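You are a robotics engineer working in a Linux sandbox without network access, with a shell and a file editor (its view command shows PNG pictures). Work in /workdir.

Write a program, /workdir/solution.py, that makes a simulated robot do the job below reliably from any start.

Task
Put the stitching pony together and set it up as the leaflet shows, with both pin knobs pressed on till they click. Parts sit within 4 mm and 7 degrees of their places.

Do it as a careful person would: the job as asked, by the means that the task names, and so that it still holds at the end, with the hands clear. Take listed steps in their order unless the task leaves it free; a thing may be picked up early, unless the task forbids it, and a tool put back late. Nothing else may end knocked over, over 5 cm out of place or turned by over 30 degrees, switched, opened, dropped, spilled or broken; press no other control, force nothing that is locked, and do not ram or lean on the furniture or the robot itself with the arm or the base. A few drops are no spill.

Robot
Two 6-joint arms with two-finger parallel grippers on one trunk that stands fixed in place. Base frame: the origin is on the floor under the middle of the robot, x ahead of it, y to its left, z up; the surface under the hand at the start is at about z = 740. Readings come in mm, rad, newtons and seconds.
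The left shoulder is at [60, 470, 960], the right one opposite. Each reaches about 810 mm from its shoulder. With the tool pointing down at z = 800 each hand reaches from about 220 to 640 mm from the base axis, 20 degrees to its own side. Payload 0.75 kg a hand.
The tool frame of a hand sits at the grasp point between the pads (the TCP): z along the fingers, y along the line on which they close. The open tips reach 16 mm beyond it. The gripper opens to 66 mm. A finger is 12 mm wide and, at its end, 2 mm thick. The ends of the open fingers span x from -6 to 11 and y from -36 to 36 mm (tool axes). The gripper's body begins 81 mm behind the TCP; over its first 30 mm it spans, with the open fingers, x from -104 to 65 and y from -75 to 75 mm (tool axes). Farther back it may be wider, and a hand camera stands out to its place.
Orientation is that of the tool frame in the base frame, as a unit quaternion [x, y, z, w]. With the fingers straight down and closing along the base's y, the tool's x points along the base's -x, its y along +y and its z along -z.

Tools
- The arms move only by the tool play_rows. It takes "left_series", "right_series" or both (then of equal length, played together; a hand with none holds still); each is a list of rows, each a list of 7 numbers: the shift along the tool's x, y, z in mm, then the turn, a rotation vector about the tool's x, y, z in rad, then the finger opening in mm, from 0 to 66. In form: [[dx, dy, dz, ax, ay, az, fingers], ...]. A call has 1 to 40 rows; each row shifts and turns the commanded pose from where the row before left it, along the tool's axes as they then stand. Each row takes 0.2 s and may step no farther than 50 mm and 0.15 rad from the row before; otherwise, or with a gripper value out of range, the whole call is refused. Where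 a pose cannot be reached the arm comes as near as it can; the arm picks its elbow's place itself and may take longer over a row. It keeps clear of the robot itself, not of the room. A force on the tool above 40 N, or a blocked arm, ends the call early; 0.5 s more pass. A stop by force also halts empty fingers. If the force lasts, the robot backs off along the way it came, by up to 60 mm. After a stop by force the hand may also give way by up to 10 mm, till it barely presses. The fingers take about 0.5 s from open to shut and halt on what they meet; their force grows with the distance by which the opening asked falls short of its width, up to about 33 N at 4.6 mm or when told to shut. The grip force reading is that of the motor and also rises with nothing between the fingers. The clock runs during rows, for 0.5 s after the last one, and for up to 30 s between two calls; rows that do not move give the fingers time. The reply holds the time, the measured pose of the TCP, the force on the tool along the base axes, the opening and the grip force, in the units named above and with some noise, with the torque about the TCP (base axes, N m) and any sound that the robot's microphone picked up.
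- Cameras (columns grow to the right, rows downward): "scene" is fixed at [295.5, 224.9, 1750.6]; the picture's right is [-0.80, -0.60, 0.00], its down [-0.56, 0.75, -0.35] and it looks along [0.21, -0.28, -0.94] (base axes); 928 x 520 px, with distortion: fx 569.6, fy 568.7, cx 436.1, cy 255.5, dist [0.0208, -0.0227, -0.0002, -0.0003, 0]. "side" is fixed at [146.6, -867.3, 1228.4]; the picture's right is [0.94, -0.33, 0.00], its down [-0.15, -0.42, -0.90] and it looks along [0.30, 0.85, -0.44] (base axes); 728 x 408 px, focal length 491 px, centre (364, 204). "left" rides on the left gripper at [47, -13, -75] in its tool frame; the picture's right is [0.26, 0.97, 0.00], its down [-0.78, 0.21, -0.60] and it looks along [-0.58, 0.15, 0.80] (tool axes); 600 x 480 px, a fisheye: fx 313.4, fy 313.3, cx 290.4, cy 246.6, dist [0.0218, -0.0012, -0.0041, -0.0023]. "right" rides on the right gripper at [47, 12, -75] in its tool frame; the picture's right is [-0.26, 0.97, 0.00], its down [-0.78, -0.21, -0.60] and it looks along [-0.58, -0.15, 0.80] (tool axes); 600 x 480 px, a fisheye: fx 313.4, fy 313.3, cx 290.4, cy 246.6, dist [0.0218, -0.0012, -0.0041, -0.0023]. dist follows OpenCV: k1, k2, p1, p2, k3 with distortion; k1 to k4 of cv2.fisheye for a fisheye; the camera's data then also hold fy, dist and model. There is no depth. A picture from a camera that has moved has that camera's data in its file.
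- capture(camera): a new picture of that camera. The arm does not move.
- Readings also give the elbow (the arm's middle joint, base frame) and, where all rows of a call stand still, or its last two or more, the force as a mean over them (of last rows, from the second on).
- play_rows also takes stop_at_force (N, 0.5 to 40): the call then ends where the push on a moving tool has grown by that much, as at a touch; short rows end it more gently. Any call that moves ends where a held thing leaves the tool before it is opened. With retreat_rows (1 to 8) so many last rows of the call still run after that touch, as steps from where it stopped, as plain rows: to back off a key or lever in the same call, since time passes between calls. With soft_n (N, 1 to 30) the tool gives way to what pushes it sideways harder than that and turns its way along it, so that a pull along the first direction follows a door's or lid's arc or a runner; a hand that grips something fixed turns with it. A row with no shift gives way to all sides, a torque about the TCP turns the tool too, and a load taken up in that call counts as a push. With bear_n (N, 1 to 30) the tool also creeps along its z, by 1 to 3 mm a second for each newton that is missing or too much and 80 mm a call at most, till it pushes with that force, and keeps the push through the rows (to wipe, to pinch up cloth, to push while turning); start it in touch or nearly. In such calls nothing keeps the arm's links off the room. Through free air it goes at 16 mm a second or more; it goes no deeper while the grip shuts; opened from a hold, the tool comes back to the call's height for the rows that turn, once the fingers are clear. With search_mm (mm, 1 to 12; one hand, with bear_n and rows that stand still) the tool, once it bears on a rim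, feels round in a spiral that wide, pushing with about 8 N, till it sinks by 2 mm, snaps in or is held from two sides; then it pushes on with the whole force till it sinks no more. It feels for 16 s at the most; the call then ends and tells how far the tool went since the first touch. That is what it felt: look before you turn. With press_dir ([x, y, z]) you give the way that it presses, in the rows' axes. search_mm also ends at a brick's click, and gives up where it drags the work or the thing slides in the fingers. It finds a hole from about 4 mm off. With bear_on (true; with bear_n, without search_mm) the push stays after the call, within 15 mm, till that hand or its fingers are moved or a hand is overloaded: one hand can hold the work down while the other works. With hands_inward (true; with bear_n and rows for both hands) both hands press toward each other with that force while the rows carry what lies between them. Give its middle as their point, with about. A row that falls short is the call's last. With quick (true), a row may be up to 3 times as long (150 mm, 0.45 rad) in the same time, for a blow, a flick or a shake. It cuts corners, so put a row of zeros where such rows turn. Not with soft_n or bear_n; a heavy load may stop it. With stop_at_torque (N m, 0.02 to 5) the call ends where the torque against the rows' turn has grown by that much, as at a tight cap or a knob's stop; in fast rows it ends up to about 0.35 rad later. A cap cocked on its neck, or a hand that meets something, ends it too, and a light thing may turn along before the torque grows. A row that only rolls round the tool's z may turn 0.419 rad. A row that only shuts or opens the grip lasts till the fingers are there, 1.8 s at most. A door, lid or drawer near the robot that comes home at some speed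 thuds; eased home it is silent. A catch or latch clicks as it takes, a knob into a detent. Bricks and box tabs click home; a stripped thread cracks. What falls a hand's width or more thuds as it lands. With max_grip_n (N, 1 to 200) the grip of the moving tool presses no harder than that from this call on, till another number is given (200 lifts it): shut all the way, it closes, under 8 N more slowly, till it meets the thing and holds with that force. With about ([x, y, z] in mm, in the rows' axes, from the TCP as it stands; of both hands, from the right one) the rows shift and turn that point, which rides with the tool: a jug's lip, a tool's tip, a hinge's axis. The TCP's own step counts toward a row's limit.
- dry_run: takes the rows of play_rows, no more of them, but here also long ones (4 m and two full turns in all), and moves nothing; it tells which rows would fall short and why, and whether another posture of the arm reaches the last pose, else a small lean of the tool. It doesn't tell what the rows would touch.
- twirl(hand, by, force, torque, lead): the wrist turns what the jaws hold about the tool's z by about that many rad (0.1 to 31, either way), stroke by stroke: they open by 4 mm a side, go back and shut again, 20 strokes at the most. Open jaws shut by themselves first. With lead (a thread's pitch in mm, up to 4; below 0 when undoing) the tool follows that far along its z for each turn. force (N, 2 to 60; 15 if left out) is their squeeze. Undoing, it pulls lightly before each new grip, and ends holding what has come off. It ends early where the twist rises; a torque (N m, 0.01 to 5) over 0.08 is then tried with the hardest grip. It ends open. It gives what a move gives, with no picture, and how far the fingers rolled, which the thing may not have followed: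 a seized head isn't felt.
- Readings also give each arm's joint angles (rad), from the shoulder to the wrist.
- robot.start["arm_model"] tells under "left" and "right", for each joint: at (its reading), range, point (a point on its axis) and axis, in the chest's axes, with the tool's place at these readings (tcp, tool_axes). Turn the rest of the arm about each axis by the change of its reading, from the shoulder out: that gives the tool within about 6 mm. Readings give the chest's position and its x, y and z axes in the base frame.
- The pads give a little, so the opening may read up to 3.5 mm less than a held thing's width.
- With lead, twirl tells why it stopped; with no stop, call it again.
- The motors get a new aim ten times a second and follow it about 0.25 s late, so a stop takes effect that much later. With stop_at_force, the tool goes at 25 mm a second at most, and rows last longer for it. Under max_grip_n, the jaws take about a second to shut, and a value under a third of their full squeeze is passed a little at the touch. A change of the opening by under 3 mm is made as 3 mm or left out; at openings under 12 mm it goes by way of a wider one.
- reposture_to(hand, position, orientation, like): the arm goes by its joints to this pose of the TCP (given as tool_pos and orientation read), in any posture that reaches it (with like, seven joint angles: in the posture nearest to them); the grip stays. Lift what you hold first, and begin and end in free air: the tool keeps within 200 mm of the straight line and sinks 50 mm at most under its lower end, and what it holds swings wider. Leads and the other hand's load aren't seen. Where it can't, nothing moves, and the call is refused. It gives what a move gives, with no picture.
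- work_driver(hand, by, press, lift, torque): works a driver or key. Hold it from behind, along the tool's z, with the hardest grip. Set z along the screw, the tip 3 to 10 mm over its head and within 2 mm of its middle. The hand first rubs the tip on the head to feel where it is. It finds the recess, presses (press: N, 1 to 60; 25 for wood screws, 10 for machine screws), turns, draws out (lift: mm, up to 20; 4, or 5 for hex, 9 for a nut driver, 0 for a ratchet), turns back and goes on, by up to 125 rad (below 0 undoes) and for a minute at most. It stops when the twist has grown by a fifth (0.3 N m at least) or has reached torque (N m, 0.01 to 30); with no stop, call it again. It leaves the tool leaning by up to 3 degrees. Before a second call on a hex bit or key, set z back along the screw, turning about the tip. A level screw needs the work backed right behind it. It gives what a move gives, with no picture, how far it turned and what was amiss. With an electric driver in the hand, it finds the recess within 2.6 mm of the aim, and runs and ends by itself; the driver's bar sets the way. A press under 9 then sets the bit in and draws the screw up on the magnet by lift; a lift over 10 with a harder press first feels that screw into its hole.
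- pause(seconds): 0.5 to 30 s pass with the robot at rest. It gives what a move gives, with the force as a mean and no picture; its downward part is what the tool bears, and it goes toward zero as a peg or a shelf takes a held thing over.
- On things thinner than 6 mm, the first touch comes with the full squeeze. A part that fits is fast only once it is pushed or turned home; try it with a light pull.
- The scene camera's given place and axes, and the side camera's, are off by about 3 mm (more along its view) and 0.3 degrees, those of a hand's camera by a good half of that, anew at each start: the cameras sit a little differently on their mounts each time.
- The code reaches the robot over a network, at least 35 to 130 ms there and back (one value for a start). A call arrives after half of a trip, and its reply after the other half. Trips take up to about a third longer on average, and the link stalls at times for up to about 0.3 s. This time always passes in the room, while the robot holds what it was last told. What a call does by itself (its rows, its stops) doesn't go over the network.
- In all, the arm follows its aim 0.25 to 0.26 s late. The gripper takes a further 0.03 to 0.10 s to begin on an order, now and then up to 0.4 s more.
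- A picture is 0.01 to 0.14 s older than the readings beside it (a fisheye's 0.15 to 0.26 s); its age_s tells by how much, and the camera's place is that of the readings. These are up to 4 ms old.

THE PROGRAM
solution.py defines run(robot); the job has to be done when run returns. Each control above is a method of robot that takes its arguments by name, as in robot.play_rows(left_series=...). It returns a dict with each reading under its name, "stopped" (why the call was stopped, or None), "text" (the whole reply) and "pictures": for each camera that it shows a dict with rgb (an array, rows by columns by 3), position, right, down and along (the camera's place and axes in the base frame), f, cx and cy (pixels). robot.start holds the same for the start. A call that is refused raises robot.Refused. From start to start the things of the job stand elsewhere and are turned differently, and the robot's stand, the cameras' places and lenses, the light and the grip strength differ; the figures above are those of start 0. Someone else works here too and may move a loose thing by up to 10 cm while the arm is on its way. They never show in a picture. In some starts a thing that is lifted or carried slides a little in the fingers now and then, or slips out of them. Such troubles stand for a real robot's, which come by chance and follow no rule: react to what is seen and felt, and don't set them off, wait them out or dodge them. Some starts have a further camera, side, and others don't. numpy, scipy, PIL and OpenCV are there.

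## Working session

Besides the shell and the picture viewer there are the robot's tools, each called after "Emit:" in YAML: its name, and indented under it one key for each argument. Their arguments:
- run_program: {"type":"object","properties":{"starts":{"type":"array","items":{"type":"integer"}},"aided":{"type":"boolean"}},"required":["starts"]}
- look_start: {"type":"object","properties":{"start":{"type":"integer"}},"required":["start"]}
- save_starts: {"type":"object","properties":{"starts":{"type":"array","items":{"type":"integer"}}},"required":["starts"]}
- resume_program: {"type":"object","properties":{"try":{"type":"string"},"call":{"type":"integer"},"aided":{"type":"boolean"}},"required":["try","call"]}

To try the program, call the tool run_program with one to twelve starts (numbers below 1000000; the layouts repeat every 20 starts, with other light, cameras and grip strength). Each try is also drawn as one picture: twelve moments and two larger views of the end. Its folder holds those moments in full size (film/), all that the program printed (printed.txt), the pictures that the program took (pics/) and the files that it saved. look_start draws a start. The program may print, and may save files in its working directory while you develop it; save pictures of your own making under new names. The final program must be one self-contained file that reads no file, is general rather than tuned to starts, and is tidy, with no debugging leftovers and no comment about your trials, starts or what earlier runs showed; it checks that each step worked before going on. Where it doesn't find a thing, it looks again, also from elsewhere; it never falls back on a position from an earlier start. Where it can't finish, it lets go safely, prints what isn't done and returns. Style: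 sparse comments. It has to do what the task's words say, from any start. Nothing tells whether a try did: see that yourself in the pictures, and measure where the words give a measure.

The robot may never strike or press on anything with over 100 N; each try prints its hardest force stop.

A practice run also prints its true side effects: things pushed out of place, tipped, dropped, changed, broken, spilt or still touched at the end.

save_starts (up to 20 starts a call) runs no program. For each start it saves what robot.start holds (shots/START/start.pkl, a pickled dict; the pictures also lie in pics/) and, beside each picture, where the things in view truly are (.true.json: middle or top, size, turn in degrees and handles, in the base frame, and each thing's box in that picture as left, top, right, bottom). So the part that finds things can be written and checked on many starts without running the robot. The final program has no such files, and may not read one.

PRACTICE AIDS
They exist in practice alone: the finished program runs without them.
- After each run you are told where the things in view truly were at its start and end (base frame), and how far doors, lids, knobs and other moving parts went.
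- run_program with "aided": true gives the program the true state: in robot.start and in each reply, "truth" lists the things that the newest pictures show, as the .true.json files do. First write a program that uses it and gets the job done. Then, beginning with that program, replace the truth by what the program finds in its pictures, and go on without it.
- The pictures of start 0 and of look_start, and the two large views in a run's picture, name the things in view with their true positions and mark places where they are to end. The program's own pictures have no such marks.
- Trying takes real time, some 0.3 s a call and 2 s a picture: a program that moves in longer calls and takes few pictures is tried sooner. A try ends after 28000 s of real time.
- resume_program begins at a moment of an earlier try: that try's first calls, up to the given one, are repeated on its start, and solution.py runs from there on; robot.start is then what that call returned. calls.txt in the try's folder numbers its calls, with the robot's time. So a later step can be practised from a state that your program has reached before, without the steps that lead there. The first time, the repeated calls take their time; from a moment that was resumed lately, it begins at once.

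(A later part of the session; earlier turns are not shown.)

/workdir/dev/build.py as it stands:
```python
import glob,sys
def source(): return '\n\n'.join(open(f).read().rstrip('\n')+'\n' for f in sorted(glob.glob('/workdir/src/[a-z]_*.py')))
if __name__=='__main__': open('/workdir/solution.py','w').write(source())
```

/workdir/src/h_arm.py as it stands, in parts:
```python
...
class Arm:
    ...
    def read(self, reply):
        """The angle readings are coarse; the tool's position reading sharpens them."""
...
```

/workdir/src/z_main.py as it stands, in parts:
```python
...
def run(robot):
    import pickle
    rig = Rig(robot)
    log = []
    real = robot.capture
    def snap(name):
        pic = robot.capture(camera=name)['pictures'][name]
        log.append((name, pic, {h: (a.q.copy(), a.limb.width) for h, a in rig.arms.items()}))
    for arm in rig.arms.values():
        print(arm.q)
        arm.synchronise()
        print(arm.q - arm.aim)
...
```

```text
left 0.56 [-0.3   0.62  0.97 -0.52  1.39 -0.56] [562. 214. 992.] None [ 1.  1. -1. -1. -1. -1.] [-4.  8. 14.  6. -1.  3.]
left 0.75 [-0.08  0.3   1.47 -0.39  1.3   2.15] [509. 359. 987.] None [ 1. -1.  1.  1. -1.  1.] [-3. 34. -5.  6.  6. -6.]
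left 0.61 [-0.26 -0.27  2.29 -0.64  0.83  0.4 ] [344. 303. 970.] None [-1. -1.  1. -1. -1. -1.] [ 4. 17.  3.  4.  5.  7.]
right 0.56 [0.71 0.54 1.01 0.23 1.49 0.04] [429. -93. 998.] None [ 1.  1. -1.  1. -1.  1.] [-3.  7.  7. -7.  9. -1.]
right 0.74 [0.72 0.35 1.48 0.46 1.31 0.63] [ 345. -105.  965.] None [ 1. -1.  1.  1. -1.  1.] [-5. 31.  5. -7.  1. -7.]
right 0.63 [ 0.53  0.18  1.64 -0.2   1.42 -1.05] [ 412. -310.  976.] None [-1. -1.  1. -1.  1. -1.] [ 4. 31. -1.  4. -2.  2.]
right 0.56 [0.3  0.62 0.97 0.52 1.39 0.56] [ 562. -214.  992.] None [-1.  1. -1.  1. -1.  1.] [ 1.  7. 19. -4. -1. -3.]
right 0.75 [ 0.08  0.3   1.47  0.39  1.3  -2.15] [ 509. -359.  987.] None [-1. -1.  1. -1. -1. -1.] [ 1. 31. -1. -5.  2.  1.]
right 0.61 [ 0.26 -0.27  2.29  0.64  0.83 -0.4 ] [ 344. -303.  970.] None [ 1. -1.  1.  1. -1.  1.] [ 1. 25. -4. -8.  6.  2.]

start 3: the program ran to its end; ended at 63 s after 33 calls; force stops 0; side effects: none; picture: runs/010_start3/film.png
truly, at the start (base frame, mm): stitching pony base middle [494.0, -2.0, 761.0], turned -91.0 degrees; spacer block middle [335.0, -43.0, 781.0], turned 111.0 degrees; pony jaw middle [286.0, 252.0, 754.0], turned 57.0 degrees; leather jaw cover middle [341.0, -306.0, 751.0], turned -76.0 degrees; pony jaw middle [519.0, 336.0, 754.0], turned -4.0 degrees; leather jaw cover middle [648.0, -322.0, 751.0], turned 136.0 degrees; draw bar middle [308.0, -166.0, 747.0], turned -90.0 degrees; leather washer middle [401.0, 60.0, 757.0], turned 155.0 degrees; wedge middle [614.0, -73.0, 768.0], turned 65.0 degrees; reel pin middle [314.0, 169.0, 785.0], turned -87.0 degrees; thread reel middle [527.0, -284.0, 764.0], turned -12.0 degrees; reel pin middle [316.0, 123.0, 785.0], turned -87.0 degrees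; thread reel middle [579.0, -219.0, 764.0], turned 62.0 degrees; needle case middle [408.0, -55.0, 771.0], turned 162.0 degrees; beeswax block middle [595.0, -152.0, 752.0], turned 1.0 degrees; pin knob middle [362.0, -252.0, 749.0], turned 179.0 degrees
truly, at the end (base frame, mm): stitching pony base middle [494.0, -2.0, 761.0], turned -91.0 degrees; spacer block middle [335.0, -43.0, 781.0], turned 111.0 degrees; pony jaw middle [286.0, 252.0, 754.0], turned 57.0 degrees; leather jaw cover middle [341.0, -306.0, 751.0], turned -76.0 degrees; pony jaw middle [519.0, 336.0, 754.0], turned -4.0 degrees; leather jaw cover middle [648.0, -322.0, 751.0], turned 136.0 degrees; draw bar middle [308.0, -166.0, 747.0], turned -90.0 degrees; leather washer middle [401.0, 60.0, 757.0], turned 155.0 degrees; wedge middle [614.0, -73.0, 768.0], turned 65.0 degrees; reel pin middle [314.0, 169.0, 785.0], turned -87.0 degrees; thread reel middle [527.0, -284.0, 764.0], turned -12.0 degrees; reel pin middle [316.0, 123.0, 785.0], turned -87.0 degrees; thread reel middle [579.0, -219.0, 764.0], turned 62.0 degrees; needle case middle [408.0, -55.0, 771.0], turned 162.0 degrees; beeswax block middle [595.0, -152.0, 752.0], turned 1.0 degrees; pin knob middle [362.0, -252.0, 749.0], turned 179.0 degrees
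[-1.10651180e+00  5.93840634e-01  7.79105414e-01  8.11354544e-04
  1.78566422e+00 -1.10076696e+00]
[ 7.92401978e-04  5.30380093e-03  3.13578143e-03 -7.50531580e-05
 -6.85253450e-04  2.79916667e-04]
[ 0.35286079 -0.08378909  1.57828005  0.00179414  1.65775647  0.35100273]
[-2.11672462e-04  2.79028363e-03  1.35876138e-03 -3.91756354e-05
  2.26386066e-03 -7.83222548e-05]
None [-2.22835469 13.20595955 -1.81417259  3.67469014  5.09460656 -8.21636812] [ 286.69451159 -539.91169115 1130.50225803]
None [-3.31077561 12.25607263 -1.07481646 -0.18254447  7.60592875  1.91309164] [ 286.18630196  539.10990638 1130.30493965]
left 0.56 [-0.71  0.54  1.01 -0.23  1.49 -0.04] [429.  93. 998.] None [-1.  1. -1. -1. -1. -1.] [-1.  5. 20.  5. -4. -3.]
left 0.74 [-0.72  0.35  1.48 -0.46  1.31 -0.63] [345. 105. 965.] None [-1. -1.  1. -1. -1. -1.] [ 4. 34.  2.  3.  0.  7.]
left 0.63 [-0.53  0.18  1.64  0.2   1.42  1.05] [412. 310. 976.] None [ 1. -1.  1.  1.  1.  1.] [-2. 31. -1. -3. -1. -4.]
left 0.56 [-0.3   0.62  0.97 -0.52  1.39 -0.56] [562. 214. 992.] None [ 1.  1. -1. -1. -1. -1.] [ 0. 11.  8.  3.  5.  2.]
left 0.75 [-0.08  0.3   1.47 -0.39  1.3   2.15] [509. 359. 987.] None [ 1. -1.  1.  1. -1.  1.] [-4. 29.  5.  4. -2. -7.]
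left 0.61 [-0.26 -0.27  2.29 -0.64  0.83  0.4 ] [344. 303. 970.] None [-1. -1.  1. -1. -1. -1.] [ 3. 18.  1.  5.  0. -2.]
right 0.56 [0.71 0.54 1.01 0.23 1.49 0.04] [429. -93. 998.] None [ 1.  1. -1.  1. -1.  1.] [-3.  5. 21. -3. -3. -1.]
right 0.74 [0.72 0.35 1.48 0.46 1.31 0.63] [ 345. -105.  965.] None [ 1. -1.  1.  1. -1.  1.] [-4. 37. -4. -3.  7. -5.]
right 0.63 [ 0.53  0.18  1.64 -0.2   1.42 -1.05] [ 412. -310.  976.] None [-1. -1.  1. -1.  1. -1.] [ 4. 30.  3.  3. -3.  6.]
right 0.56 [0.3  0.62 0.97 0.52 1.39 0.56] [ 562. -214.  992.] None [-1.  1. -1.  1. -1.  1.] [ 2.  3. 23. -3. -1. -7.]
right 0.75 [ 0.08  0.3   1.47  0.39  1.3  -2.15] [ 509. -359.  987.] None [-1. -1.  1. -1. -1. -1.] [ 1. 32.  0. -4.  3.  2.]
right 0.61 [ 0.26 -0.27  2.29  0.64  0.83 -0.4 ] [ 344. -303.  970.] None [ 1. -1.  1.  1. -1.  1.] [  1.  18.   2. -10.  -0.   4.]

start 4: the program ran to its end; ended at 63 s after 33 calls; force stops 0; side effects: none; picture: runs/010_start4/film.png
truly, at the start (base frame, mm): stitching pony base middle [514.0, 79.0, 761.0], turned -90.0 degrees; spacer block middle [555.0, 367.0, 781.0], turned -112.0 degrees; pony jaw middle [364.0, 334.0, 754.0], turned 58.0 degrees; leather jaw cover middle [520.0, -235.0, 751.0], turned 39.0 degrees; pony jaw middle [608.0, 311.0, 831.0], turned -90.0 degrees; leather jaw cover middle [604.0, -114.0, 751.0], turned -84.0 degrees; draw bar middle [370.0, -80.0, 747.0], turned -79.0 degrees; leather washer middle [505.0, -138.0, 757.0], turned -150.0 degrees; wedge middle [302.0, 132.0, 768.0], turned 146.0 degrees; reel pin middle [362.0, 206.0, 785.0], turned -88.0 degrees; thread reel middle [667.0, -188.0, 764.0], turned -91.0 degrees; reel pin middle [364.0, 160.0, 785.0], turned -88.0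 degrees; thread reel middle [597.0, -214.0, 764.0], turned 128.0 degrees; needle case middle [426.0, 185.0, 771.0], turned -162.0 degrees; beeswax block middle [724.0, -178.0, 752.0], turned 130.0 degrees; pin knob middle [300.0, -31.0, 749.0], turned -28.0 degrees
truly, at the end (base frame, mm): stitching pony base middle [514.0, 79.0, 761.0], turned -90.0 degrees; spacer block middle [555.0, 367.0, 781.0], turned -112.0 degrees; pony jaw middle [364.0, 334.0, 754.0], turned 58.0 degrees; leather jaw cover middle [520.0, -235.0, 751.0], turned 39.0 degrees; pony jaw middle [608.0, 311.0, 831.0], turned -90.0 degrees; leather jaw cover middle [604.0, -114.0, 751.0], turned -84.0 degrees; draw bar middle [370.0, -80.0, 747.0], turned -79.0 degrees; leather washer middle [505.0, -138.0, 757.0], turned -150.0 degrees; wedge middle [302.0, 132.0, 768.0], turned 146.0 degrees; reel pin middle [362.0, 206.0, 785.0], turned -88.0 degrees; thread reel middle [667.0, -188.0, 764.0], turned -91.0 degrees; reel pin middle [364.0, 160.0, 785.0], turned -88.0 degrees; thread reel middle [597.0, -214.0, 764.0], turned 128.0 degrees; needle case middle [426.0, 185.0, 771.0], turned -162.0 degrees; beeswax block middle [724.0, -178.0, 752.0], turned 130.0 degrees; pin knob middle [300.0, -31.0, 749.0], turned -28.0 degrees
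[-8.92991776e-01  2.23589769e-01  1.48678158e+00  3.56101240e-04
  1.44800753e+00 -8.89651891e-01]
[1.49614090e-04 4.87530720e-03 3.06295468e-04 2.99187236e-04
 1.18500057e-03 3.82302717e-05]
[ 0.65317332  0.2227133   1.54790224 -0.00183988  1.38712868  0.64918966]
[-1.38970755e-04  4.95661038e-03 -5.08979123e-04  9.57634136e-05
  2.43991660e-04 -5.74891408e-05]
None [ 6.91432019 14.76706391 -2.80755433 -3.64036646 -1.60375497  9.20193945] [ 288.47726402 -539.70640756 1130.91376064]
None [-2.28843001 14.97340574 -6.75289527 -0.57267714  7.12378358  1.5333573 ] [ 287.27687121  539.61611787 1131.69862722]
left 0.56 [-0.71  0.54  1.01 -0.23  1.49 -0.04] [429.  93. 998.] None [-1.  1. -1. -1. -1. -1.] [ 3.  4. 18.  7.  1.  3.]
left 0.74 [-0.72  0.35  1.48 -0.46  1.31 -0.63] [345. 105. 965.] None [-1. -1.  1. -1. -1. -1.] [ 3. 30.  5.  4.  0.  6.]
left 0.63 [-0.53  0.18  1.64  0.2   1.42  1.05] [412. 310. 976.] None [ 1. -1.  1.  1.  1.  1.] [-4. 29. -0. -2. -1. -6.]
left 0.56 [-0.3   0.62  0.97 -0.52  1.39 -0.56] [562. 214. 992.] None [ 1.  1. -1. -1. -1. -1.] [-2. 10.  8.  8.  6. -2.]
left 0.75 [-0.08  0.3   1.47 -0.39  1.3   2.15] [509. 359. 987.] None [ 1. -1.  1.  1. -1.  1.] [-2. 33. -1.  4.  1. -4.]
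left 0.61 [-0.26 -0.27  2.29 -0.64  0.83  0.4 ] [344. 303. 970.] None [-1. -1.  1. -1. -1. -1.] [ 6. 19. -1.  3.  8. -2.]
right 0.56 [0.71 0.54 1.01 0.23 1.49 0.04] [429. -93. 998.] None [ 1.  1. -1.  1. -1.  1.] [ 1.  5. 22. -5. -5.  1.]
right 0.74 [0.72 0.35 1.48 0.46 1.31 0.63] [ 345. -105.  965.] None [ 1. -1.  1.  1. -1.  1.] [-2. 31.  3. -6.  0. -4.]
right 0.63 [ 0.53  0.18  1.64 -0.2   1.42 -1.05] [ 412. -310.  976.] None [-1. -1.  1. -1.  1. -1.] [ 2. 25.  4.  5. -1.  2.]
right 0.56 [0.3  0.62 0.97 0.52 1.39 0.56] [ 562. -214.  992.] None [-1.  1. -1.  1. -1.  1.] [ 3. 10. 11. -6.  6.  1.]
right 0.75 [ 0.08  0.3   1.47  0.39  1.3  -2.15] [ 509. -359.  987.] None [-1. -1.  1. -1. -1. -1.] [ 3. 31. -1. -2.  4.  4.]
right 0.61 [ 0.26 -0.27  2.29  0.64  0.83 -0.4 ] [ 344. -303.  970.] None [ 1. -1.  1.  1. -1.  1.] [-0. 15.  1. -2. -0.  2.]

start 5: the program ran to its end; ended at 62 s after 33 calls; force stops 0; side effects: none; picture: runs/010_start5/film.png
truly, at the start (base frame, mm): stitching pony base middle [485.0, 5.0, 761.0], turned -90.0 degrees; spacer block middle [599.0, 155.0, 781.0], turned 168.0 degrees; pony jaw middle [625.0, 310.0, 754.0], turned -128.0 degrees; leather jaw cover middle [648.0, -361.0, 751.0], turned 24.0 degrees; pony jaw middle [417.0, 322.0, 749.0], turned -2.0 degrees; leather jaw cover middle [370.0, -228.0, 751.0], turned 70.0 degrees; draw bar middle [282.0, -112.0, 747.0], turned 96.0 degrees; leather washer middle [389.0, -45.0, 757.0], turned 166.0 degrees; wedge middle [270.0, 240.0, 768.0], turned -23.0 degrees; reel pin middle [320.0, 164.0, 785.0], turned -82.0 degrees; thread reel middle [486.0, -264.0, 764.0], turned 33.0 degrees; reel pin middle [326.0, 119.0, 785.0], turned -82.0 degrees;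 thread reel middle [622.0, -83.0, 764.0], turned -170.0 degrees; needle case middle [499.0, 197.0, 771.0], turned 90.0 degrees; beeswax block middle [549.0, -271.0, 752.0], turned -171.0 degrees; pin knob middle [601.0, 44.0, 749.0], turned 40.0 degrees
truly, at the end (base frame, mm): stitching pony base middle [485.0, 5.0, 761.0], turned -90.0 degrees; spacer block middle [599.0, 155.0, 781.0], turned 168.0 degrees; pony jaw middle [625.0, 310.0, 754.0], turned -128.0 degrees; leather jaw cover middle [648.0, -361.0, 751.0], turned 24.0 degrees; pony jaw middle [417.0, 322.0, 749.0], turned -2.0 degrees; leather jaw cover middle [370.0, -228.0, 751.0], turned 70.0 degrees; draw bar middle [282.0, -112.0, 747.0], turned 96.0 degrees; leather washer middle [389.0, -45.0, 757.0], turned 166.0 degrees; wedge middle [270.0, 240.0, 768.0], turned -23.0 degrees; reel pin middle [320.0, 164.0, 785.0], turned -82.0 degrees; thread reel middle [486.0, -264.0, 764.0], turned 33.0 degrees; reel pin middle [326.0, 119.0, 785.0], turned -82.0 degrees; thread reel middle [622.0, -83.0, 764.0], turned -170.0 degrees; needle case middle [499.0, 197.0, 771.0], turned 90.0 degrees; beeswax block middle [549.0, -271.0, 752.0], turned -171.0 degrees; pin knob middle [601.0, 44.0, 749.0], turned 40.0 degrees
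[-0.91107751  0.31177125  1.22799082 -0.00185215  1.61687835 -0.90769358]
[-3.26821735e-05  4.71706833e-03  2.70030090e-03 -5.86535980e-04
  1.46224357e-03 -2.08184519e-05]
[8.93236676e-01 2.17324815e-01 1.27082997e+00 1.07165302e-03
 1.66919192e+00 8.87762707e-01]
[ 0.00031428  0.00480645  0.00090287  0.00079837 -0.00087259  0.00013313]
None [ 1.55381174  8.16414279 -1.10016718 -2.06970132 10.23317908 -1.85798449] [ 284.7920259  -539.58544088 1131.11283365]
None [-18.99110442  12.37332906  -0.54343728   4.86194508   5.59949109
 -16.49858782] [ 287.28954611  536.61485478 1130.21901151]
left 0.56 [-0.71  0.54  1.01 -0.23  1.49 -0.04] [429.  93. 998.] None [-1.  1. -1. -1. -1. -1.] [ 0.  9.  7.  7.  2. -1.]
left 0.74 [-0.72  0.35  1.48 -0.46  1.31 -0.63] [345. 105. 965.] None [-1. -1.  1. -1. -1. -1.] [ 3. 37. -4.  6.  5.  4.]
left 0.63 [-0.53  0.18  1.64  0.2   1.42  1.05] [412. 310. 976.] None [ 1. -1.  1.  1.  1.  1.] [-5. 29. -2. -4.  1. -4.]
left 0.56 [-0.3   0.62  0.97 -0.52  1.39 -0.56] [562. 214. 992.] None [ 1.  1. -1. -1. -1. -1.] [-3.  9.  9.  4.  5.  1.]
left 0.75 [-0.08  0.3   1.47 -0.39  1.3   2.15] [509. 359. 987.] None [ 1. -1.  1.  1. -1.  1.] [-3. 31.  2.  2.  2. -6.]
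left 0.61 [-0.26 -0.27  2.29 -0.64  0.83  0.4 ] [344. 303. 970.] None [-1. -1.  1. -1. -1. -1.] [ 2. 17.  4.  4. -0.  2.]
right 0.56 [0.71 0.54 1.01 0.23 1.49 0.04] [429. -93. 998.] None [ 1.  1. -1.  1. -1.  1.] [-1. 15. -0. -7. 11.  1.]
right 0.74 [0.72 0.35 1.48 0.46 1.31 0.63] [ 345. -105.  965.] None [ 1. -1.  1.  1. -1.  1.] [-3. 28.  7. -5.  1. -9.]
right 0.63 [ 0.53  0.18  1.64 -0.2   1.42 -1.05] [ 412. -310.  976.] None [-1. -1.  1. -1.  1. -1.] [ 3. 28.  3.  4. -3.  6.]
right 0.56 [0.3  0.62 0.97 0.52 1.39 0.56] [ 562. -214.  992.] None [-1.  1. -1.  1. -1.  1.] [ 2.  9. 11. -4.  4. -7.]
right 0.75 [ 0.08  0.3   1.47  0.39  1.3  -2.15] [ 509. -359.  987.] None [-1. -1.  1. -1. -1. -1.] [ 3. 31. -0. -3.  4.  1.]
right 0.61 [ 0.26 -0.27  2.29  0.64  0.83 -0.4 ] [ 344. -303.  970.] None [ 1. -1.  1.  1. -1.  1.] [-3. 16.  2. -6.  5.  5.]

start 6: the program ran to its end; ended at 62 s after 33 calls; force stops 0; side effects: none; picture: runs/010_start6/film.png
truly, at the start (base frame, mm): stitching pony base middle [535.0, 155.0, 761.0], turned -90.0 degrees; spacer block middle [643.0, 286.0, 781.0], turned -45.0 degrees; pony jaw middle [475.0, 441.0, 766.0], turned 86.0 degrees; leather jaw cover middle [583.0, -228.0, 751.0], turned 21.0 degrees; pony jaw middle [307.0, 349.0, 754.0], turned 98.0 degrees; leather jaw cover middle [628.0, -32.0, 751.0], turned -140.0 degrees; draw bar middle [324.0, -66.0, 747.0], turned 75.0 degrees; leather washer middle [659.0, 114.0, 757.0], turned -125.0 degrees; wedge middle [363.0, 449.0, 768.0], turned -44.0 degrees; reel pin middle [380.0, 312.0, 785.0], turned -90.0 degrees; thread reel middle [649.0, -208.0, 764.0], turned 157.0 degrees; reel pin middle [380.0, 266.0, 785.0], turned -90.0 degrees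; thread reel middle [662.0, 196.0, 764.0], turned -106.0 degrees; needle case middle [423.0, 221.0, 771.0], turned -144.0 degrees; beeswax block middle [471.0, -39.0, 752.0], turned 114.0 degrees; pin knob middle [419.0, -115.0, 749.0], turned 165.0 degrees
truly, at the end (base frame, mm): stitching pony base middle [535.0, 155.0, 761.0], turned -90.0 degrees; spacer block middle [643.0, 286.0, 781.0], turned -45.0 degrees; pony jaw middle [475.0, 441.0, 766.0], turned 86.0 degrees; leather jaw cover middle [583.0, -228.0, 751.0], turned 21.0 degrees; pony jaw middle [307.0, 349.0, 754.0], turned 98.0 degrees; leather jaw cover middle [628.0, -32.0, 751.0], turned -140.0 degrees; draw bar middle [324.0, -66.0, 747.0], turned 75.0 degrees; leather washer middle [659.0, 114.0, 757.0], turned -125.0 degrees; wedge middle [363.0, 449.0, 768.0], turned -44.0 degrees; reel pin middle [380.0, 312.0, 785.0], turned -90.0 degrees; thread reel middle [649.0, -208.0, 764.0], turned 157.0 degrees; reel pin middle [380.0, 266.0, 785.0], turned -90.0 degrees; thread reel middle [662.0, 196.0, 764.0], turned -106.0 degrees; needle case middle [423.0, 221.0, 771.0], turned -144.0 degrees; beeswax block middle [471.0, -39.0, 752.0], turned 114.0 degrees; pin knob middle [419.0, -115.0, 749.0], turned 165.0 degrees
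[-8.70058591e-01  7.81766951e-02  1.40670965e+00  9.15397217e-04
  1.67187032e+00 -8.65992682e-01]
[-0.00039465  0.00377407  0.00052582 -0.00081697 -0.00010509 -0.0001665 ]
[1.06495584 0.33658625 1.14650684 0.00169058 1.67354502 1.05904336]
[ 0.0003401   0.00510092  0.00033852 -0.00045961  0.00038813  0.00138899]
None [-1.38087146  9.98251246  1.03742346 -1.01663735  5.91901656  1.90130435] [ 285.49746446 -540.30802269 1130.2029634 ]
None [-0.94241413 12.11009361  1.31393745 -0.71933227  5.7364557   3.37482025] [ 286.110855    539.56086668 1129.61382074]
left 0.56 [-0.71  0.54  1.01 -0.23  1.49 -0.04] [429.  93. 998.] None [-1.  1. -1. -1. -1. -1.] [ 3.  0. 24.  3. -4. -0.]
left 0.74 [-0.72  0.35  1.48 -0.46  1.31 -0.63] [345. 105. 965.] None [-1. -1.  1. -1. -1. -1.] [ 1. 34. -4.  8.  6.  0.]
left 0.63 [-0.53  0.18  1.64  0.2   1.42  1.05] [412. 310. 976.] None [ 1. -1.  1.  1.  1.  1.] [-4. 29.  1. -2. -1. -6.]
left 0.56 [-0.3   0.62  0.97 -0.52  1.39 -0.56] [562. 214. 992.] None [ 1.  1. -1. -1. -1. -1.] [-2. 10.  9.  5.  3. -0.]
left 0.75 [-0.08  0.3   1.47 -0.39  1.3   2.15] [509. 359. 987.] None [ 1. -1.  1.  1. -1.  1.] [-3. 32. -1. -0.  4. -4.]
left 0.61 [-0.26 -0.27  2.29 -0.64  0.83  0.4 ] [344. 303. 970.] None [-1. -1.  1. -1. -1. -1.] [ 3. 18.  2.  4.  0.  2.]
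right 0.56 [0.71 0.54 1.01 0.23 1.49 0.04] [429. -93. 998.] None [ 1.  1. -1.  1. -1.  1.] [-0.  5. 17. -7. -3. -1.]
right 0.74 [0.72 0.35 1.48 0.46 1.31 0.63] [ 345. -105.  965.] None [ 1. -1.  1.  1. -1.  1.] [-2. 36. -6. -8.  6. -2.]
right 0.63 [ 0.53  0.18  1.64 -0.2   1.42 -1.05] [ 412. -310.  976.] None [-1. -1.  1. -1.  1. -1.] [ 5. 29.  1.  1. -1.  4.]
right 0.56 [0.3  0.62 0.97 0.52 1.39 0.56] [ 562. -214.  992.] None [-1.  1. -1.  1. -1.  1.] [ 3.  8. 12. -7.  3. -5.]
right 0.75 [ 0.08  0.3   1.47  0.39  1.3  -2.15] [ 509. -359.  987.] None [-1. -1.  1. -1. -1. -1.] [ 2. 32.  0. -4.  1.  1.]
right 0.61 [ 0.26 -0.27  2.29  0.64  0.83 -0.4 ] [ 344. -303.  970.] None [ 1. -1.  1.  1. -1.  1.] [-1. 17.  0. -9.  2.  4.]

start 7: the program ran to its end; ended at 64 s after 33 calls; force stops 0; side effects: none; picture: runs/010_start7/film.png
truly, at the start (base frame, mm): stitching pony base middle [485.0, -95.0, 761.0], turned -90.0 degrees; spacer block middle [631.0, 185.0, 781.0], turned -38.0 degrees; pony jaw middle [624.0, -44.0, 771.0], turned 176.0 degrees; leather jaw cover middle [347.0, -297.0, 751.0], turned 48.0 degrees; pony jaw middle [517.0, 223.0, 754.0], turned 124.0 degrees; leather jaw cover middle [317.0, -419.0, 751.0], turned -40.0 degrees; draw bar middle [267.0, -258.0, 747.0], turned 99.0 degrees; leather washer middle [365.0, 54.0, 757.0], turned 117.0 degrees; wedge middle [357.0, -97.0, 768.0], turned -85.0 degrees; reel pin middle [294.0, 66.0, 785.0], turned -92.0 degrees; thread reel middle [612.0, -443.0, 764.0], turned -175.0 degrees; reel pin middle [292.0, 20.0, 785.0], turned -92.0 degrees; thread reel middle [477.0, -385.0, 764.0], turned 174.0 degrees; needle case middle [294.0, 164.0, 771.0], turned -128.0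 degrees; beeswax block middle [354.0, -167.0, 752.0], turned 102.0 degrees; pin knob middle [608.0, -88.0, 749.0], turned -133.0 degrees
truly, at the end (base frame, mm): stitching pony base middle [485.0, -95.0, 761.0], turned -90.0 degrees; spacer block middle [631.0, 185.0, 781.0], turned -38.0 degrees; pony jaw middle [624.0, -44.0, 771.0], turned 176.0 degrees; leather jaw cover middle [347.0, -297.0, 751.0], turned 48.0 degrees; pony jaw middle [517.0, 223.0, 754.0], turned 124.0 degrees; leather jaw cover middle [317.0, -419.0, 751.0], turned -40.0 degrees; draw bar middle [267.0, -258.0, 747.0], turned 99.0 degrees; leather washer middle [365.0, 54.0, 757.0], turned 117.0 degrees; wedge middle [357.0, -97.0, 768.0], turned -85.0 degrees; reel pin middle [294.0, 66.0, 785.0], turned -92.0 degrees; thread reel middle [612.0, -443.0, 764.0], turned -175.0 degrees; reel pin middle [292.0, 20.0, 785.0], turned -92.0 degrees; thread reel middle [477.0, -385.0, 764.0], turned 174.0 degrees; needle case middle [294.0, 164.0, 771.0], turned -128.0 degrees; beeswax block middle [354.0, -167.0, 752.0], turned 102.0 degrees; pin knob middle [608.0, -88.0, 749.0], turned -133.0 degrees
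[-1.09538579e+00  5.38460482e-01  8.36481783e-01 -1.74360224e-03
  1.78191505e+00 -1.09126566e+00]
[2.18513113e-04 5.95474579e-03 1.26355353e-03 1.12074682e-04
 1.84045104e-03 8.80013181e-05]
[0.22914383 0.10010859 1.5465729  0.00176915 1.50953686 0.22700918]
[-8.31965452e-05  2.29595526e-03  8.47481770e-04  2.85445883e-04
  3.27688010e-04 -3.93682985e-05]
None [ 4.58918069 11.82257691  2.7436165  -2.72599823 -4.48698304  3.28077368] [ 287.81164628 -539.89392585 1129.8319358 ]
None [-4.84411953 10.4356999   0.28427498  1.93160282 10.10658428 -5.22919044] [ 285.27351971  538.89380599 1130.09716653]
left 0.56 [-0.71  0.54  1.01 -0.23  1.49 -0.04] [429.  93. 998.] None [-1.  1. -1. -1. -1. -1.] [ 0.  5. 17.  7.  1.  3.]
left 0.74 [-0.72  0.35  1.48 -0.46  1.31 -0.63] [345. 105. 965.] None [-1. -1.  1. -1. -1. -1.] [ 4. 33.  0.  7.  2.  6.]
left 0.63 [-0.53  0.18  1.64  0.2   1.42  1.05] [412. 310. 976.] None [ 1. -1.  1.  1.  1.  1.] [-3. 27.  1. -1. -3. -9.]
left 0.56 [-0.3   0.62  0.97 -0.52  1.39 -0.56] [562. 214. 992.] None [ 1.  1. -1. -1. -1. -1.] [-3. 10.  9.  6.  5.  3.]
left 0.75 [-0.08  0.3   1.47 -0.39  1.3   2.15] [509. 359. 987.] None [ 1. -1.  1.  1. -1.  1.] [-4. 32. -1.  3.  4. -4.]
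left 0.61 [-0.26 -0.27  2.29 -0.64  0.83  0.4 ] [344. 303. 970.] None [-1. -1.  1. -1. -1. -1.] [ 3. 13.  3.  6.  3.  2.]
right 0.56 [0.71 0.54 1.01 0.23 1.49 0.04] [429. -93. 998.] None [ 1.  1. -1.  1. -1.  1.] [-1. 10.  8. -5.  4.  3.]
right 0.74 [0.72 0.35 1.48 0.46 1.31 0.63] [ 345. -105.  965.] None [ 1. -1.  1.  1. -1.  1.] [  1.  35.  -4. -10.   4.   4.]
right 0.63 [ 0.53  0.18  1.64 -0.2   1.42 -1.05] [ 412. -310.  976.] None [-1. -1.  1. -1.  1. -1.] [ 2. 26.  3.  3. -2.  5.]
right 0.56 [0.3  0.62 0.97 0.52 1.39 0.56] [ 562. -214.  992.] None [-1.  1. -1.  1. -1.  1.] [ 3. 11.  5. -6.  9.  1.]
right 0.75 [ 0.08  0.3   1.47  0.39  1.3  -2.15] [ 509. -359.  987.] None [-1. -1.  1. -1. -1. -1.] [ 4. 32. -0. -2.  1.  0.]
right 0.61 [ 0.26 -0.27  2.29  0.64  0.83 -0.4 ] [ 344. -303.  970.] None [ 1. -1.  1.  1. -1.  1.] [-5. 21. -1. -5.  5. -2.]

start 8: the program ran to its end; ended at 62 s after 33 calls; force stops 0; side effects: none; picture: runs/010_start8/film.png
truly, at the start (base frame, mm): stitching pony base middle [485.0, 5.0, 761.0], turned -90.0 degrees; spacer block middle [317.0, 230.0, 781.0], turned -42.0 degrees; pony jaw middle [609.0, 139.0, 758.0], turned 92.0 degrees; leather jaw cover middle [392.0, 14.0, 751.0], turned -1.0 degrees; pony jaw middle [510.0, 330.0, 758.0], turned -90.0 degrees; leather jaw cover middle [681.0, -269.0, 751.0], turned -110.0 degrees; draw bar middle [297.0, -153.0, 747.0], turned -112.0 degrees; leather washer middle [387.0, -60.0, 757.0], turned 21.0 degrees; wedge middle [634.0, -93.0, 768.0], turned -40.0 degrees; reel pin middle [303.0, 133.0, 785.0], turned -87.0 degrees; thread reel middle [526.0, -251.0, 764.0], turned -174.0 degrees; reel pin middle [306.0, 87.0, 785.0], turned -87.0 degrees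; thread reel middle [403.0, -283.0, 764.0], turned -154.0 degrees; needle case middle [584.0, -8.0, 771.0], turned 163.0 degrees; beeswax block middle [529.0, -327.0, 752.0], turned -172.0 degrees; pin knob middle [607.0, -165.0, 749.0], turned 135.0 degrees
truly, at the end (base frame, mm): stitching pony base middle [485.0, 5.0, 761.0], turned -90.0 degrees; spacer block middle [317.0, 230.0, 781.0], turned -42.0 degrees; pony jaw middle [609.0, 139.0, 758.0], turned 92.0 degrees; leather jaw cover middle [392.0, 14.0, 751.0], turned -1.0 degrees; pony jaw middle [510.0, 330.0, 758.0], turned -90.0 degrees; leather jaw cover middle [681.0, -269.0, 751.0], turned -110.0 degrees; draw bar middle [297.0, -153.0, 747.0], turned -112.0 degrees; leather washer middle [387.0, -60.0, 757.0], turned 21.0 degrees; wedge middle [634.0, -93.0, 768.0], turned -40.0 degrees; reel pin middle [303.0, 133.0, 785.0], turned -87.0 degrees; thread reel middle [526.0, -251.0, 764.0], turned -174.0 degrees; reel pin middle [306.0, 87.0, 785.0], turned -87.0 degrees; thread reel middle [403.0, -283.0, 764.0], turned -154.0 degrees; needle case middle [584.0, -8.0, 771.0], turned 163.0 degrees; beeswax block middle [529.0, -327.0, 752.0], turned -172.0 degrees; pin knob middle [607.0, -165.0, 749.0], turned 135.0 degrees
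[-1.07083565  0.3822922   1.08958503 -0.00177045  1.6852006  -1.06636843]
[-0.00033909  0.00413886  0.00292931  0.00057921 -0.00148852 -0.00010258]
[ 4.06374969e-01  1.55080314e-01  1.40478773e+00 -5.49125324e-04
  1.59489570e+00  4.04772090e-01]
[ 8.64509324e-05  4.31872148e-03 -1.31280479e-04 -5.65569504e-05
 -1.05213651e-04  3.20025267e-05]
None [-2.51202136 15.2055966  -2.78402769  1.94161059  6.17417233 -3.06146508] [ 286.8063678  -540.37884254 1130.30098737]
None [-6.65563208 10.54094933 -1.75439261  1.64144258 10.02080786 -3.8748104 ] [ 285.66605466  538.5061691  1130.79730899]
left 0.56 [-0.71  0.54  1.01 -0.23  1.49 -0.04] [429.  93. 998.] None [-1.  1. -1. -1. -1. -1.] [ 4. -0. 31.  3. -8.  3.]
left 0.74 [-0.72  0.35  1.48 -0.46  1.31 -0.63] [345. 105. 965.] None [-1. -1.  1. -1. -1. -1.] [ 3. 33.  1.  9.  5. -0.]
left 0.63 [-0.53  0.18  1.64  0.2   1.42  1.05] [412. 310. 976.] None [ 1. -1.  1.  1.  1.  1.] [-2. 28. -1. -3.  2. -8.]
left 0.56 [-0.3   0.62  0.97 -0.52  1.39 -0.56] [562. 214. 992.] None [ 1.  1. -1. -1. -1. -1.] [-3.  9. 14.  6.  3. -2.]
left 0.75 [-0.08  0.3   1.47 -0.39  1.3   2.15] [509. 359. 987.] None [ 1. -1.  1.  1. -1.  1.] [-2. 33. -1.  3.  1. -4.]
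left 0.61 [-0.26 -0.27  2.29 -0.64  0.83  0.4 ] [344. 303. 970.] None [-1. -1.  1. -1. -1. -1.] [-1. 15.  4. 10. -3. -5.]
right 0.56 [0.71 0.54 1.01 0.23 1.49 0.04] [429. -93. 998.] None [ 1.  1. -1.  1. -1.  1.] [ 3.  5. 19. -8.  3.  4.]
right 0.74 [0.72 0.35 1.48 0.46 1.31 0.63] [ 345. -105.  965.] None [ 1. -1.  1.  1. -1.  1.] [ -2.  36.  -6. -10.   7.  -2.]
right 0.63 [ 0.53  0.18  1.64 -0.2   1.42 -1.05] [ 412. -310.  976.] None [-1. -1.  1. -1.  1. -1.] [ 5. 30. -1.  1. -2.  8.]
right 0.56 [0.3  0.62 0.97 0.52 1.39 0.56] [ 562. -214.  992.] None [-1.  1. -1.  1. -1.  1.] [ 1.  8. 18. -4.  1. -5.]
right 0.75 [ 0.08  0.3   1.47  0.39  1.3  -2.15] [ 509. -359.  987.] None [-1. -1.  1. -1. -1. -1.] [ 2. 31.  0.  1.  3.  5.]
right 0.61 [ 0.26 -0.27  2.29  0.64  0.83 -0.4 ] [ 344. -303.  970.] None [ 1. -1.  1.  1. -1.  1.] [-2. 18.  0. -6.  3.  2.]

start 9: the program ran to its end; ended at 62 s after 33 calls; force stops 0; side effects: none; picture: runs/010_start9/film.png
truly, at the start (base frame, mm): stitching pony base middle [506.0, 71.0, 761.0], turned -89.0 degrees; spacer block middle [349.0, 268.0, 781.0], turned 73.0 degrees; pony jaw middle [629.0, 118.0, 754.0], turned 89.0 degrees; leather jaw cover middle [704.0, -326.0, 751.0], turned 169.0 degrees; pony jaw middle [713.0, 348.0, 754.0], turned -145.0 degrees; leather jaw cover middle [625.0, -194.0, 751.0], turned 153.0 degrees; draw bar middle [357.0, -268.0, 747.0], turned 101.0 degrees; leather washer middle [546.0, -232.0, 757.0], turned -7.0 degrees; wedge middle [450.0, -178.0, 768.0], turned -176.0 degrees; reel pin middle [373.0, 146.0, 785.0], turned -87.0 degrees; thread reel middle [464.0, -233.0, 764.0], turned 81.0 degrees; reel pin middle [375.0, 100.0, 785.0], turned -87.0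 degrees; thread reel middle [554.0, -150.0, 764.0], turned 78.0 degrees; needle case middle [311.0, 189.0, 771.0], turned 169.0 degrees; beeswax block middle [623.0, -89.0, 752.0], turned 47.0 degrees; pin knob middle [677.0, -170.0, 749.0], turned -49.0 degrees
truly, at the end (base frame, mm): stitching pony base middle [506.0, 71.0, 761.0], turned -89.0 degrees; spacer block middle [349.0, 268.0, 781.0], turned 73.0 degrees; pony jaw middle [629.0, 118.0, 754.0], turned 89.0 degrees; leather jaw cover middle [704.0, -326.0, 751.0], turned 169.0 degrees; pony jaw middle [713.0, 348.0, 754.0], turned -145.0 degrees; leather jaw cover middle [625.0, -194.0, 751.0], turned 153.0 degrees; draw bar middle [357.0, -268.0, 747.0], turned 101.0 degrees; leather washer middle [546.0, -232.0, 757.0], turned -7.0 degrees; wedge middle [450.0, -178.0, 768.0], turned -176.0 degrees; reel pin middle [373.0, 146.0, 785.0], turned -87.0 degrees; thread reel middle [464.0, -233.0, 764.0], turned 81.0 degrees; reel pin middle [375.0, 100.0, 785.0], turned -87.0 degrees; thread reel middle [554.0, -150.0, 764.0], turned 78.0 degrees; needle case middle [311.0, 189.0, 771.0], turned 169.0 degrees; beeswax block middle [623.0, -89.0, 752.0], turned 47.0 degrees; pin knob middle [677.0, -170.0, 749.0], turned -49.0 degrees
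[-0.93625062  0.42800053  1.07727998 -0.0025588   1.65361809 -0.93215827]
[-6.65391834e-04  5.28841293e-03  6.09625930e-04  1.01429617e-03
  5.15605520e-05 -2.15291753e-04]
[6.87158626e-01 4.83062725e-02 1.70513311e+00 4.93066120e-04
 1.40089366e+00 6.84383027e-01]
[-4.91024492e-05  4.10470035e-03  3.07272089e-04 -7.62036844e-04
  1.88573153e-03  3.39485114e-05]
None [ 5.3918696  12.02479309  1.4955403  -1.51541585  0.6619208   6.15357255] [ 287.1743079 -539.2488436 1129.8934533]
None [-3.26205382  9.52618919  2.20284807  0.04600047  2.44828944 -4.82090552] [ 286.30662092  539.20637332 1130.12027443]
left 0.56 [-0.71  0.54  1.01 -0.23  1.49 -0.04] [429.  93. 998.] None [-1.  1. -1. -1. -1. -1.] [ 1.  0. 24.  1. -1.  1.]
left 0.74 [-0.72  0.35  1.48 -0.46  1.31 -0.63] [345. 105. 965.] None [-1. -1.  1. -1. -1. -1.] [ 1. 34.  2.  1.  3.  5.]
left 0.63 [-0.53  0.18  1.64  0.2   1.42  1.05] [412. 310. 976.] None [ 1. -1.  1.  1.  1.  1.] [-3. 31. -1. -4. -2. -2.]
left 0.56 [-0.3   0.62  0.97 -0.52  1.39 -0.56] [562. 214. 992.] None [ 1.  1. -1. -1. -1. -1.] [-2.  7. 16.  8.  1.  5.]
left 0.75 [-0.08  0.3   1.47 -0.39  1.3   2.15] [509. 359. 987.] None [ 1. -1.  1.  1. -1.  1.] [-4. 34. -4.  4.  3. -5.]
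left 0.61 [-0.26 -0.27  2.29 -0.64  0.83  0.4 ] [344. 303. 970.] None [-1. -1.  1. -1. -1. -1.] [ 1. 18. -3. 10.  7. -7.]
right 0.56 [0.71 0.54 1.01 0.23 1.49 0.04] [429. -93. 998.] None [ 1.  1. -1.  1. -1.  1.] [-1.  7. 12. -3. -1. -1.]
right 0.74 [0.72 0.35 1.48 0.46 1.31 0.63] [ 345. -105.  965.] None [ 1. -1.  1.  1. -1.  1.] [-4. 32.  4. -4.  2. -2.]
right 0.63 [ 0.53  0.18  1.64 -0.2   1.42 -1.05] [ 412. -310.  976.] None [-1. -1.  1. -1.  1. -1.] [ 3. 31. -3.  6.  0.  6.]
right 0.56 [0.3  0.62 0.97 0.52 1.39 0.56] [ 562. -214.  992.] None [-1.  1. -1.  1. -1.  1.] [ 4. 12.  5. -6.  3.  0.]
right 0.75 [ 0.08  0.3   1.47  0.39  1.3  -2.15] [ 509. -359.  987.] None [-1. -1.  1. -1. -1. -1.] [ 3. 33. -4. -4.  6.  4.]
right 0.61 [ 0.26 -0.27  2.29  0.64  0.83 -0.4 ] [ 344. -303.  970.] None [ 1. -1.  1.  1. -1.  1.] [-2. 20. -1. -3.  8. -2.]
```

```bash
cd /workdir; python3 - <<'E'
s=open('src/z_main.py').read()
s=s.replace("    import pickle\n","    import pickle\n    print = lambda *a: None\n")
open('src/z_main.py','w').write(s)
E
python3 dev/build.py
```

```text
(no output)
```

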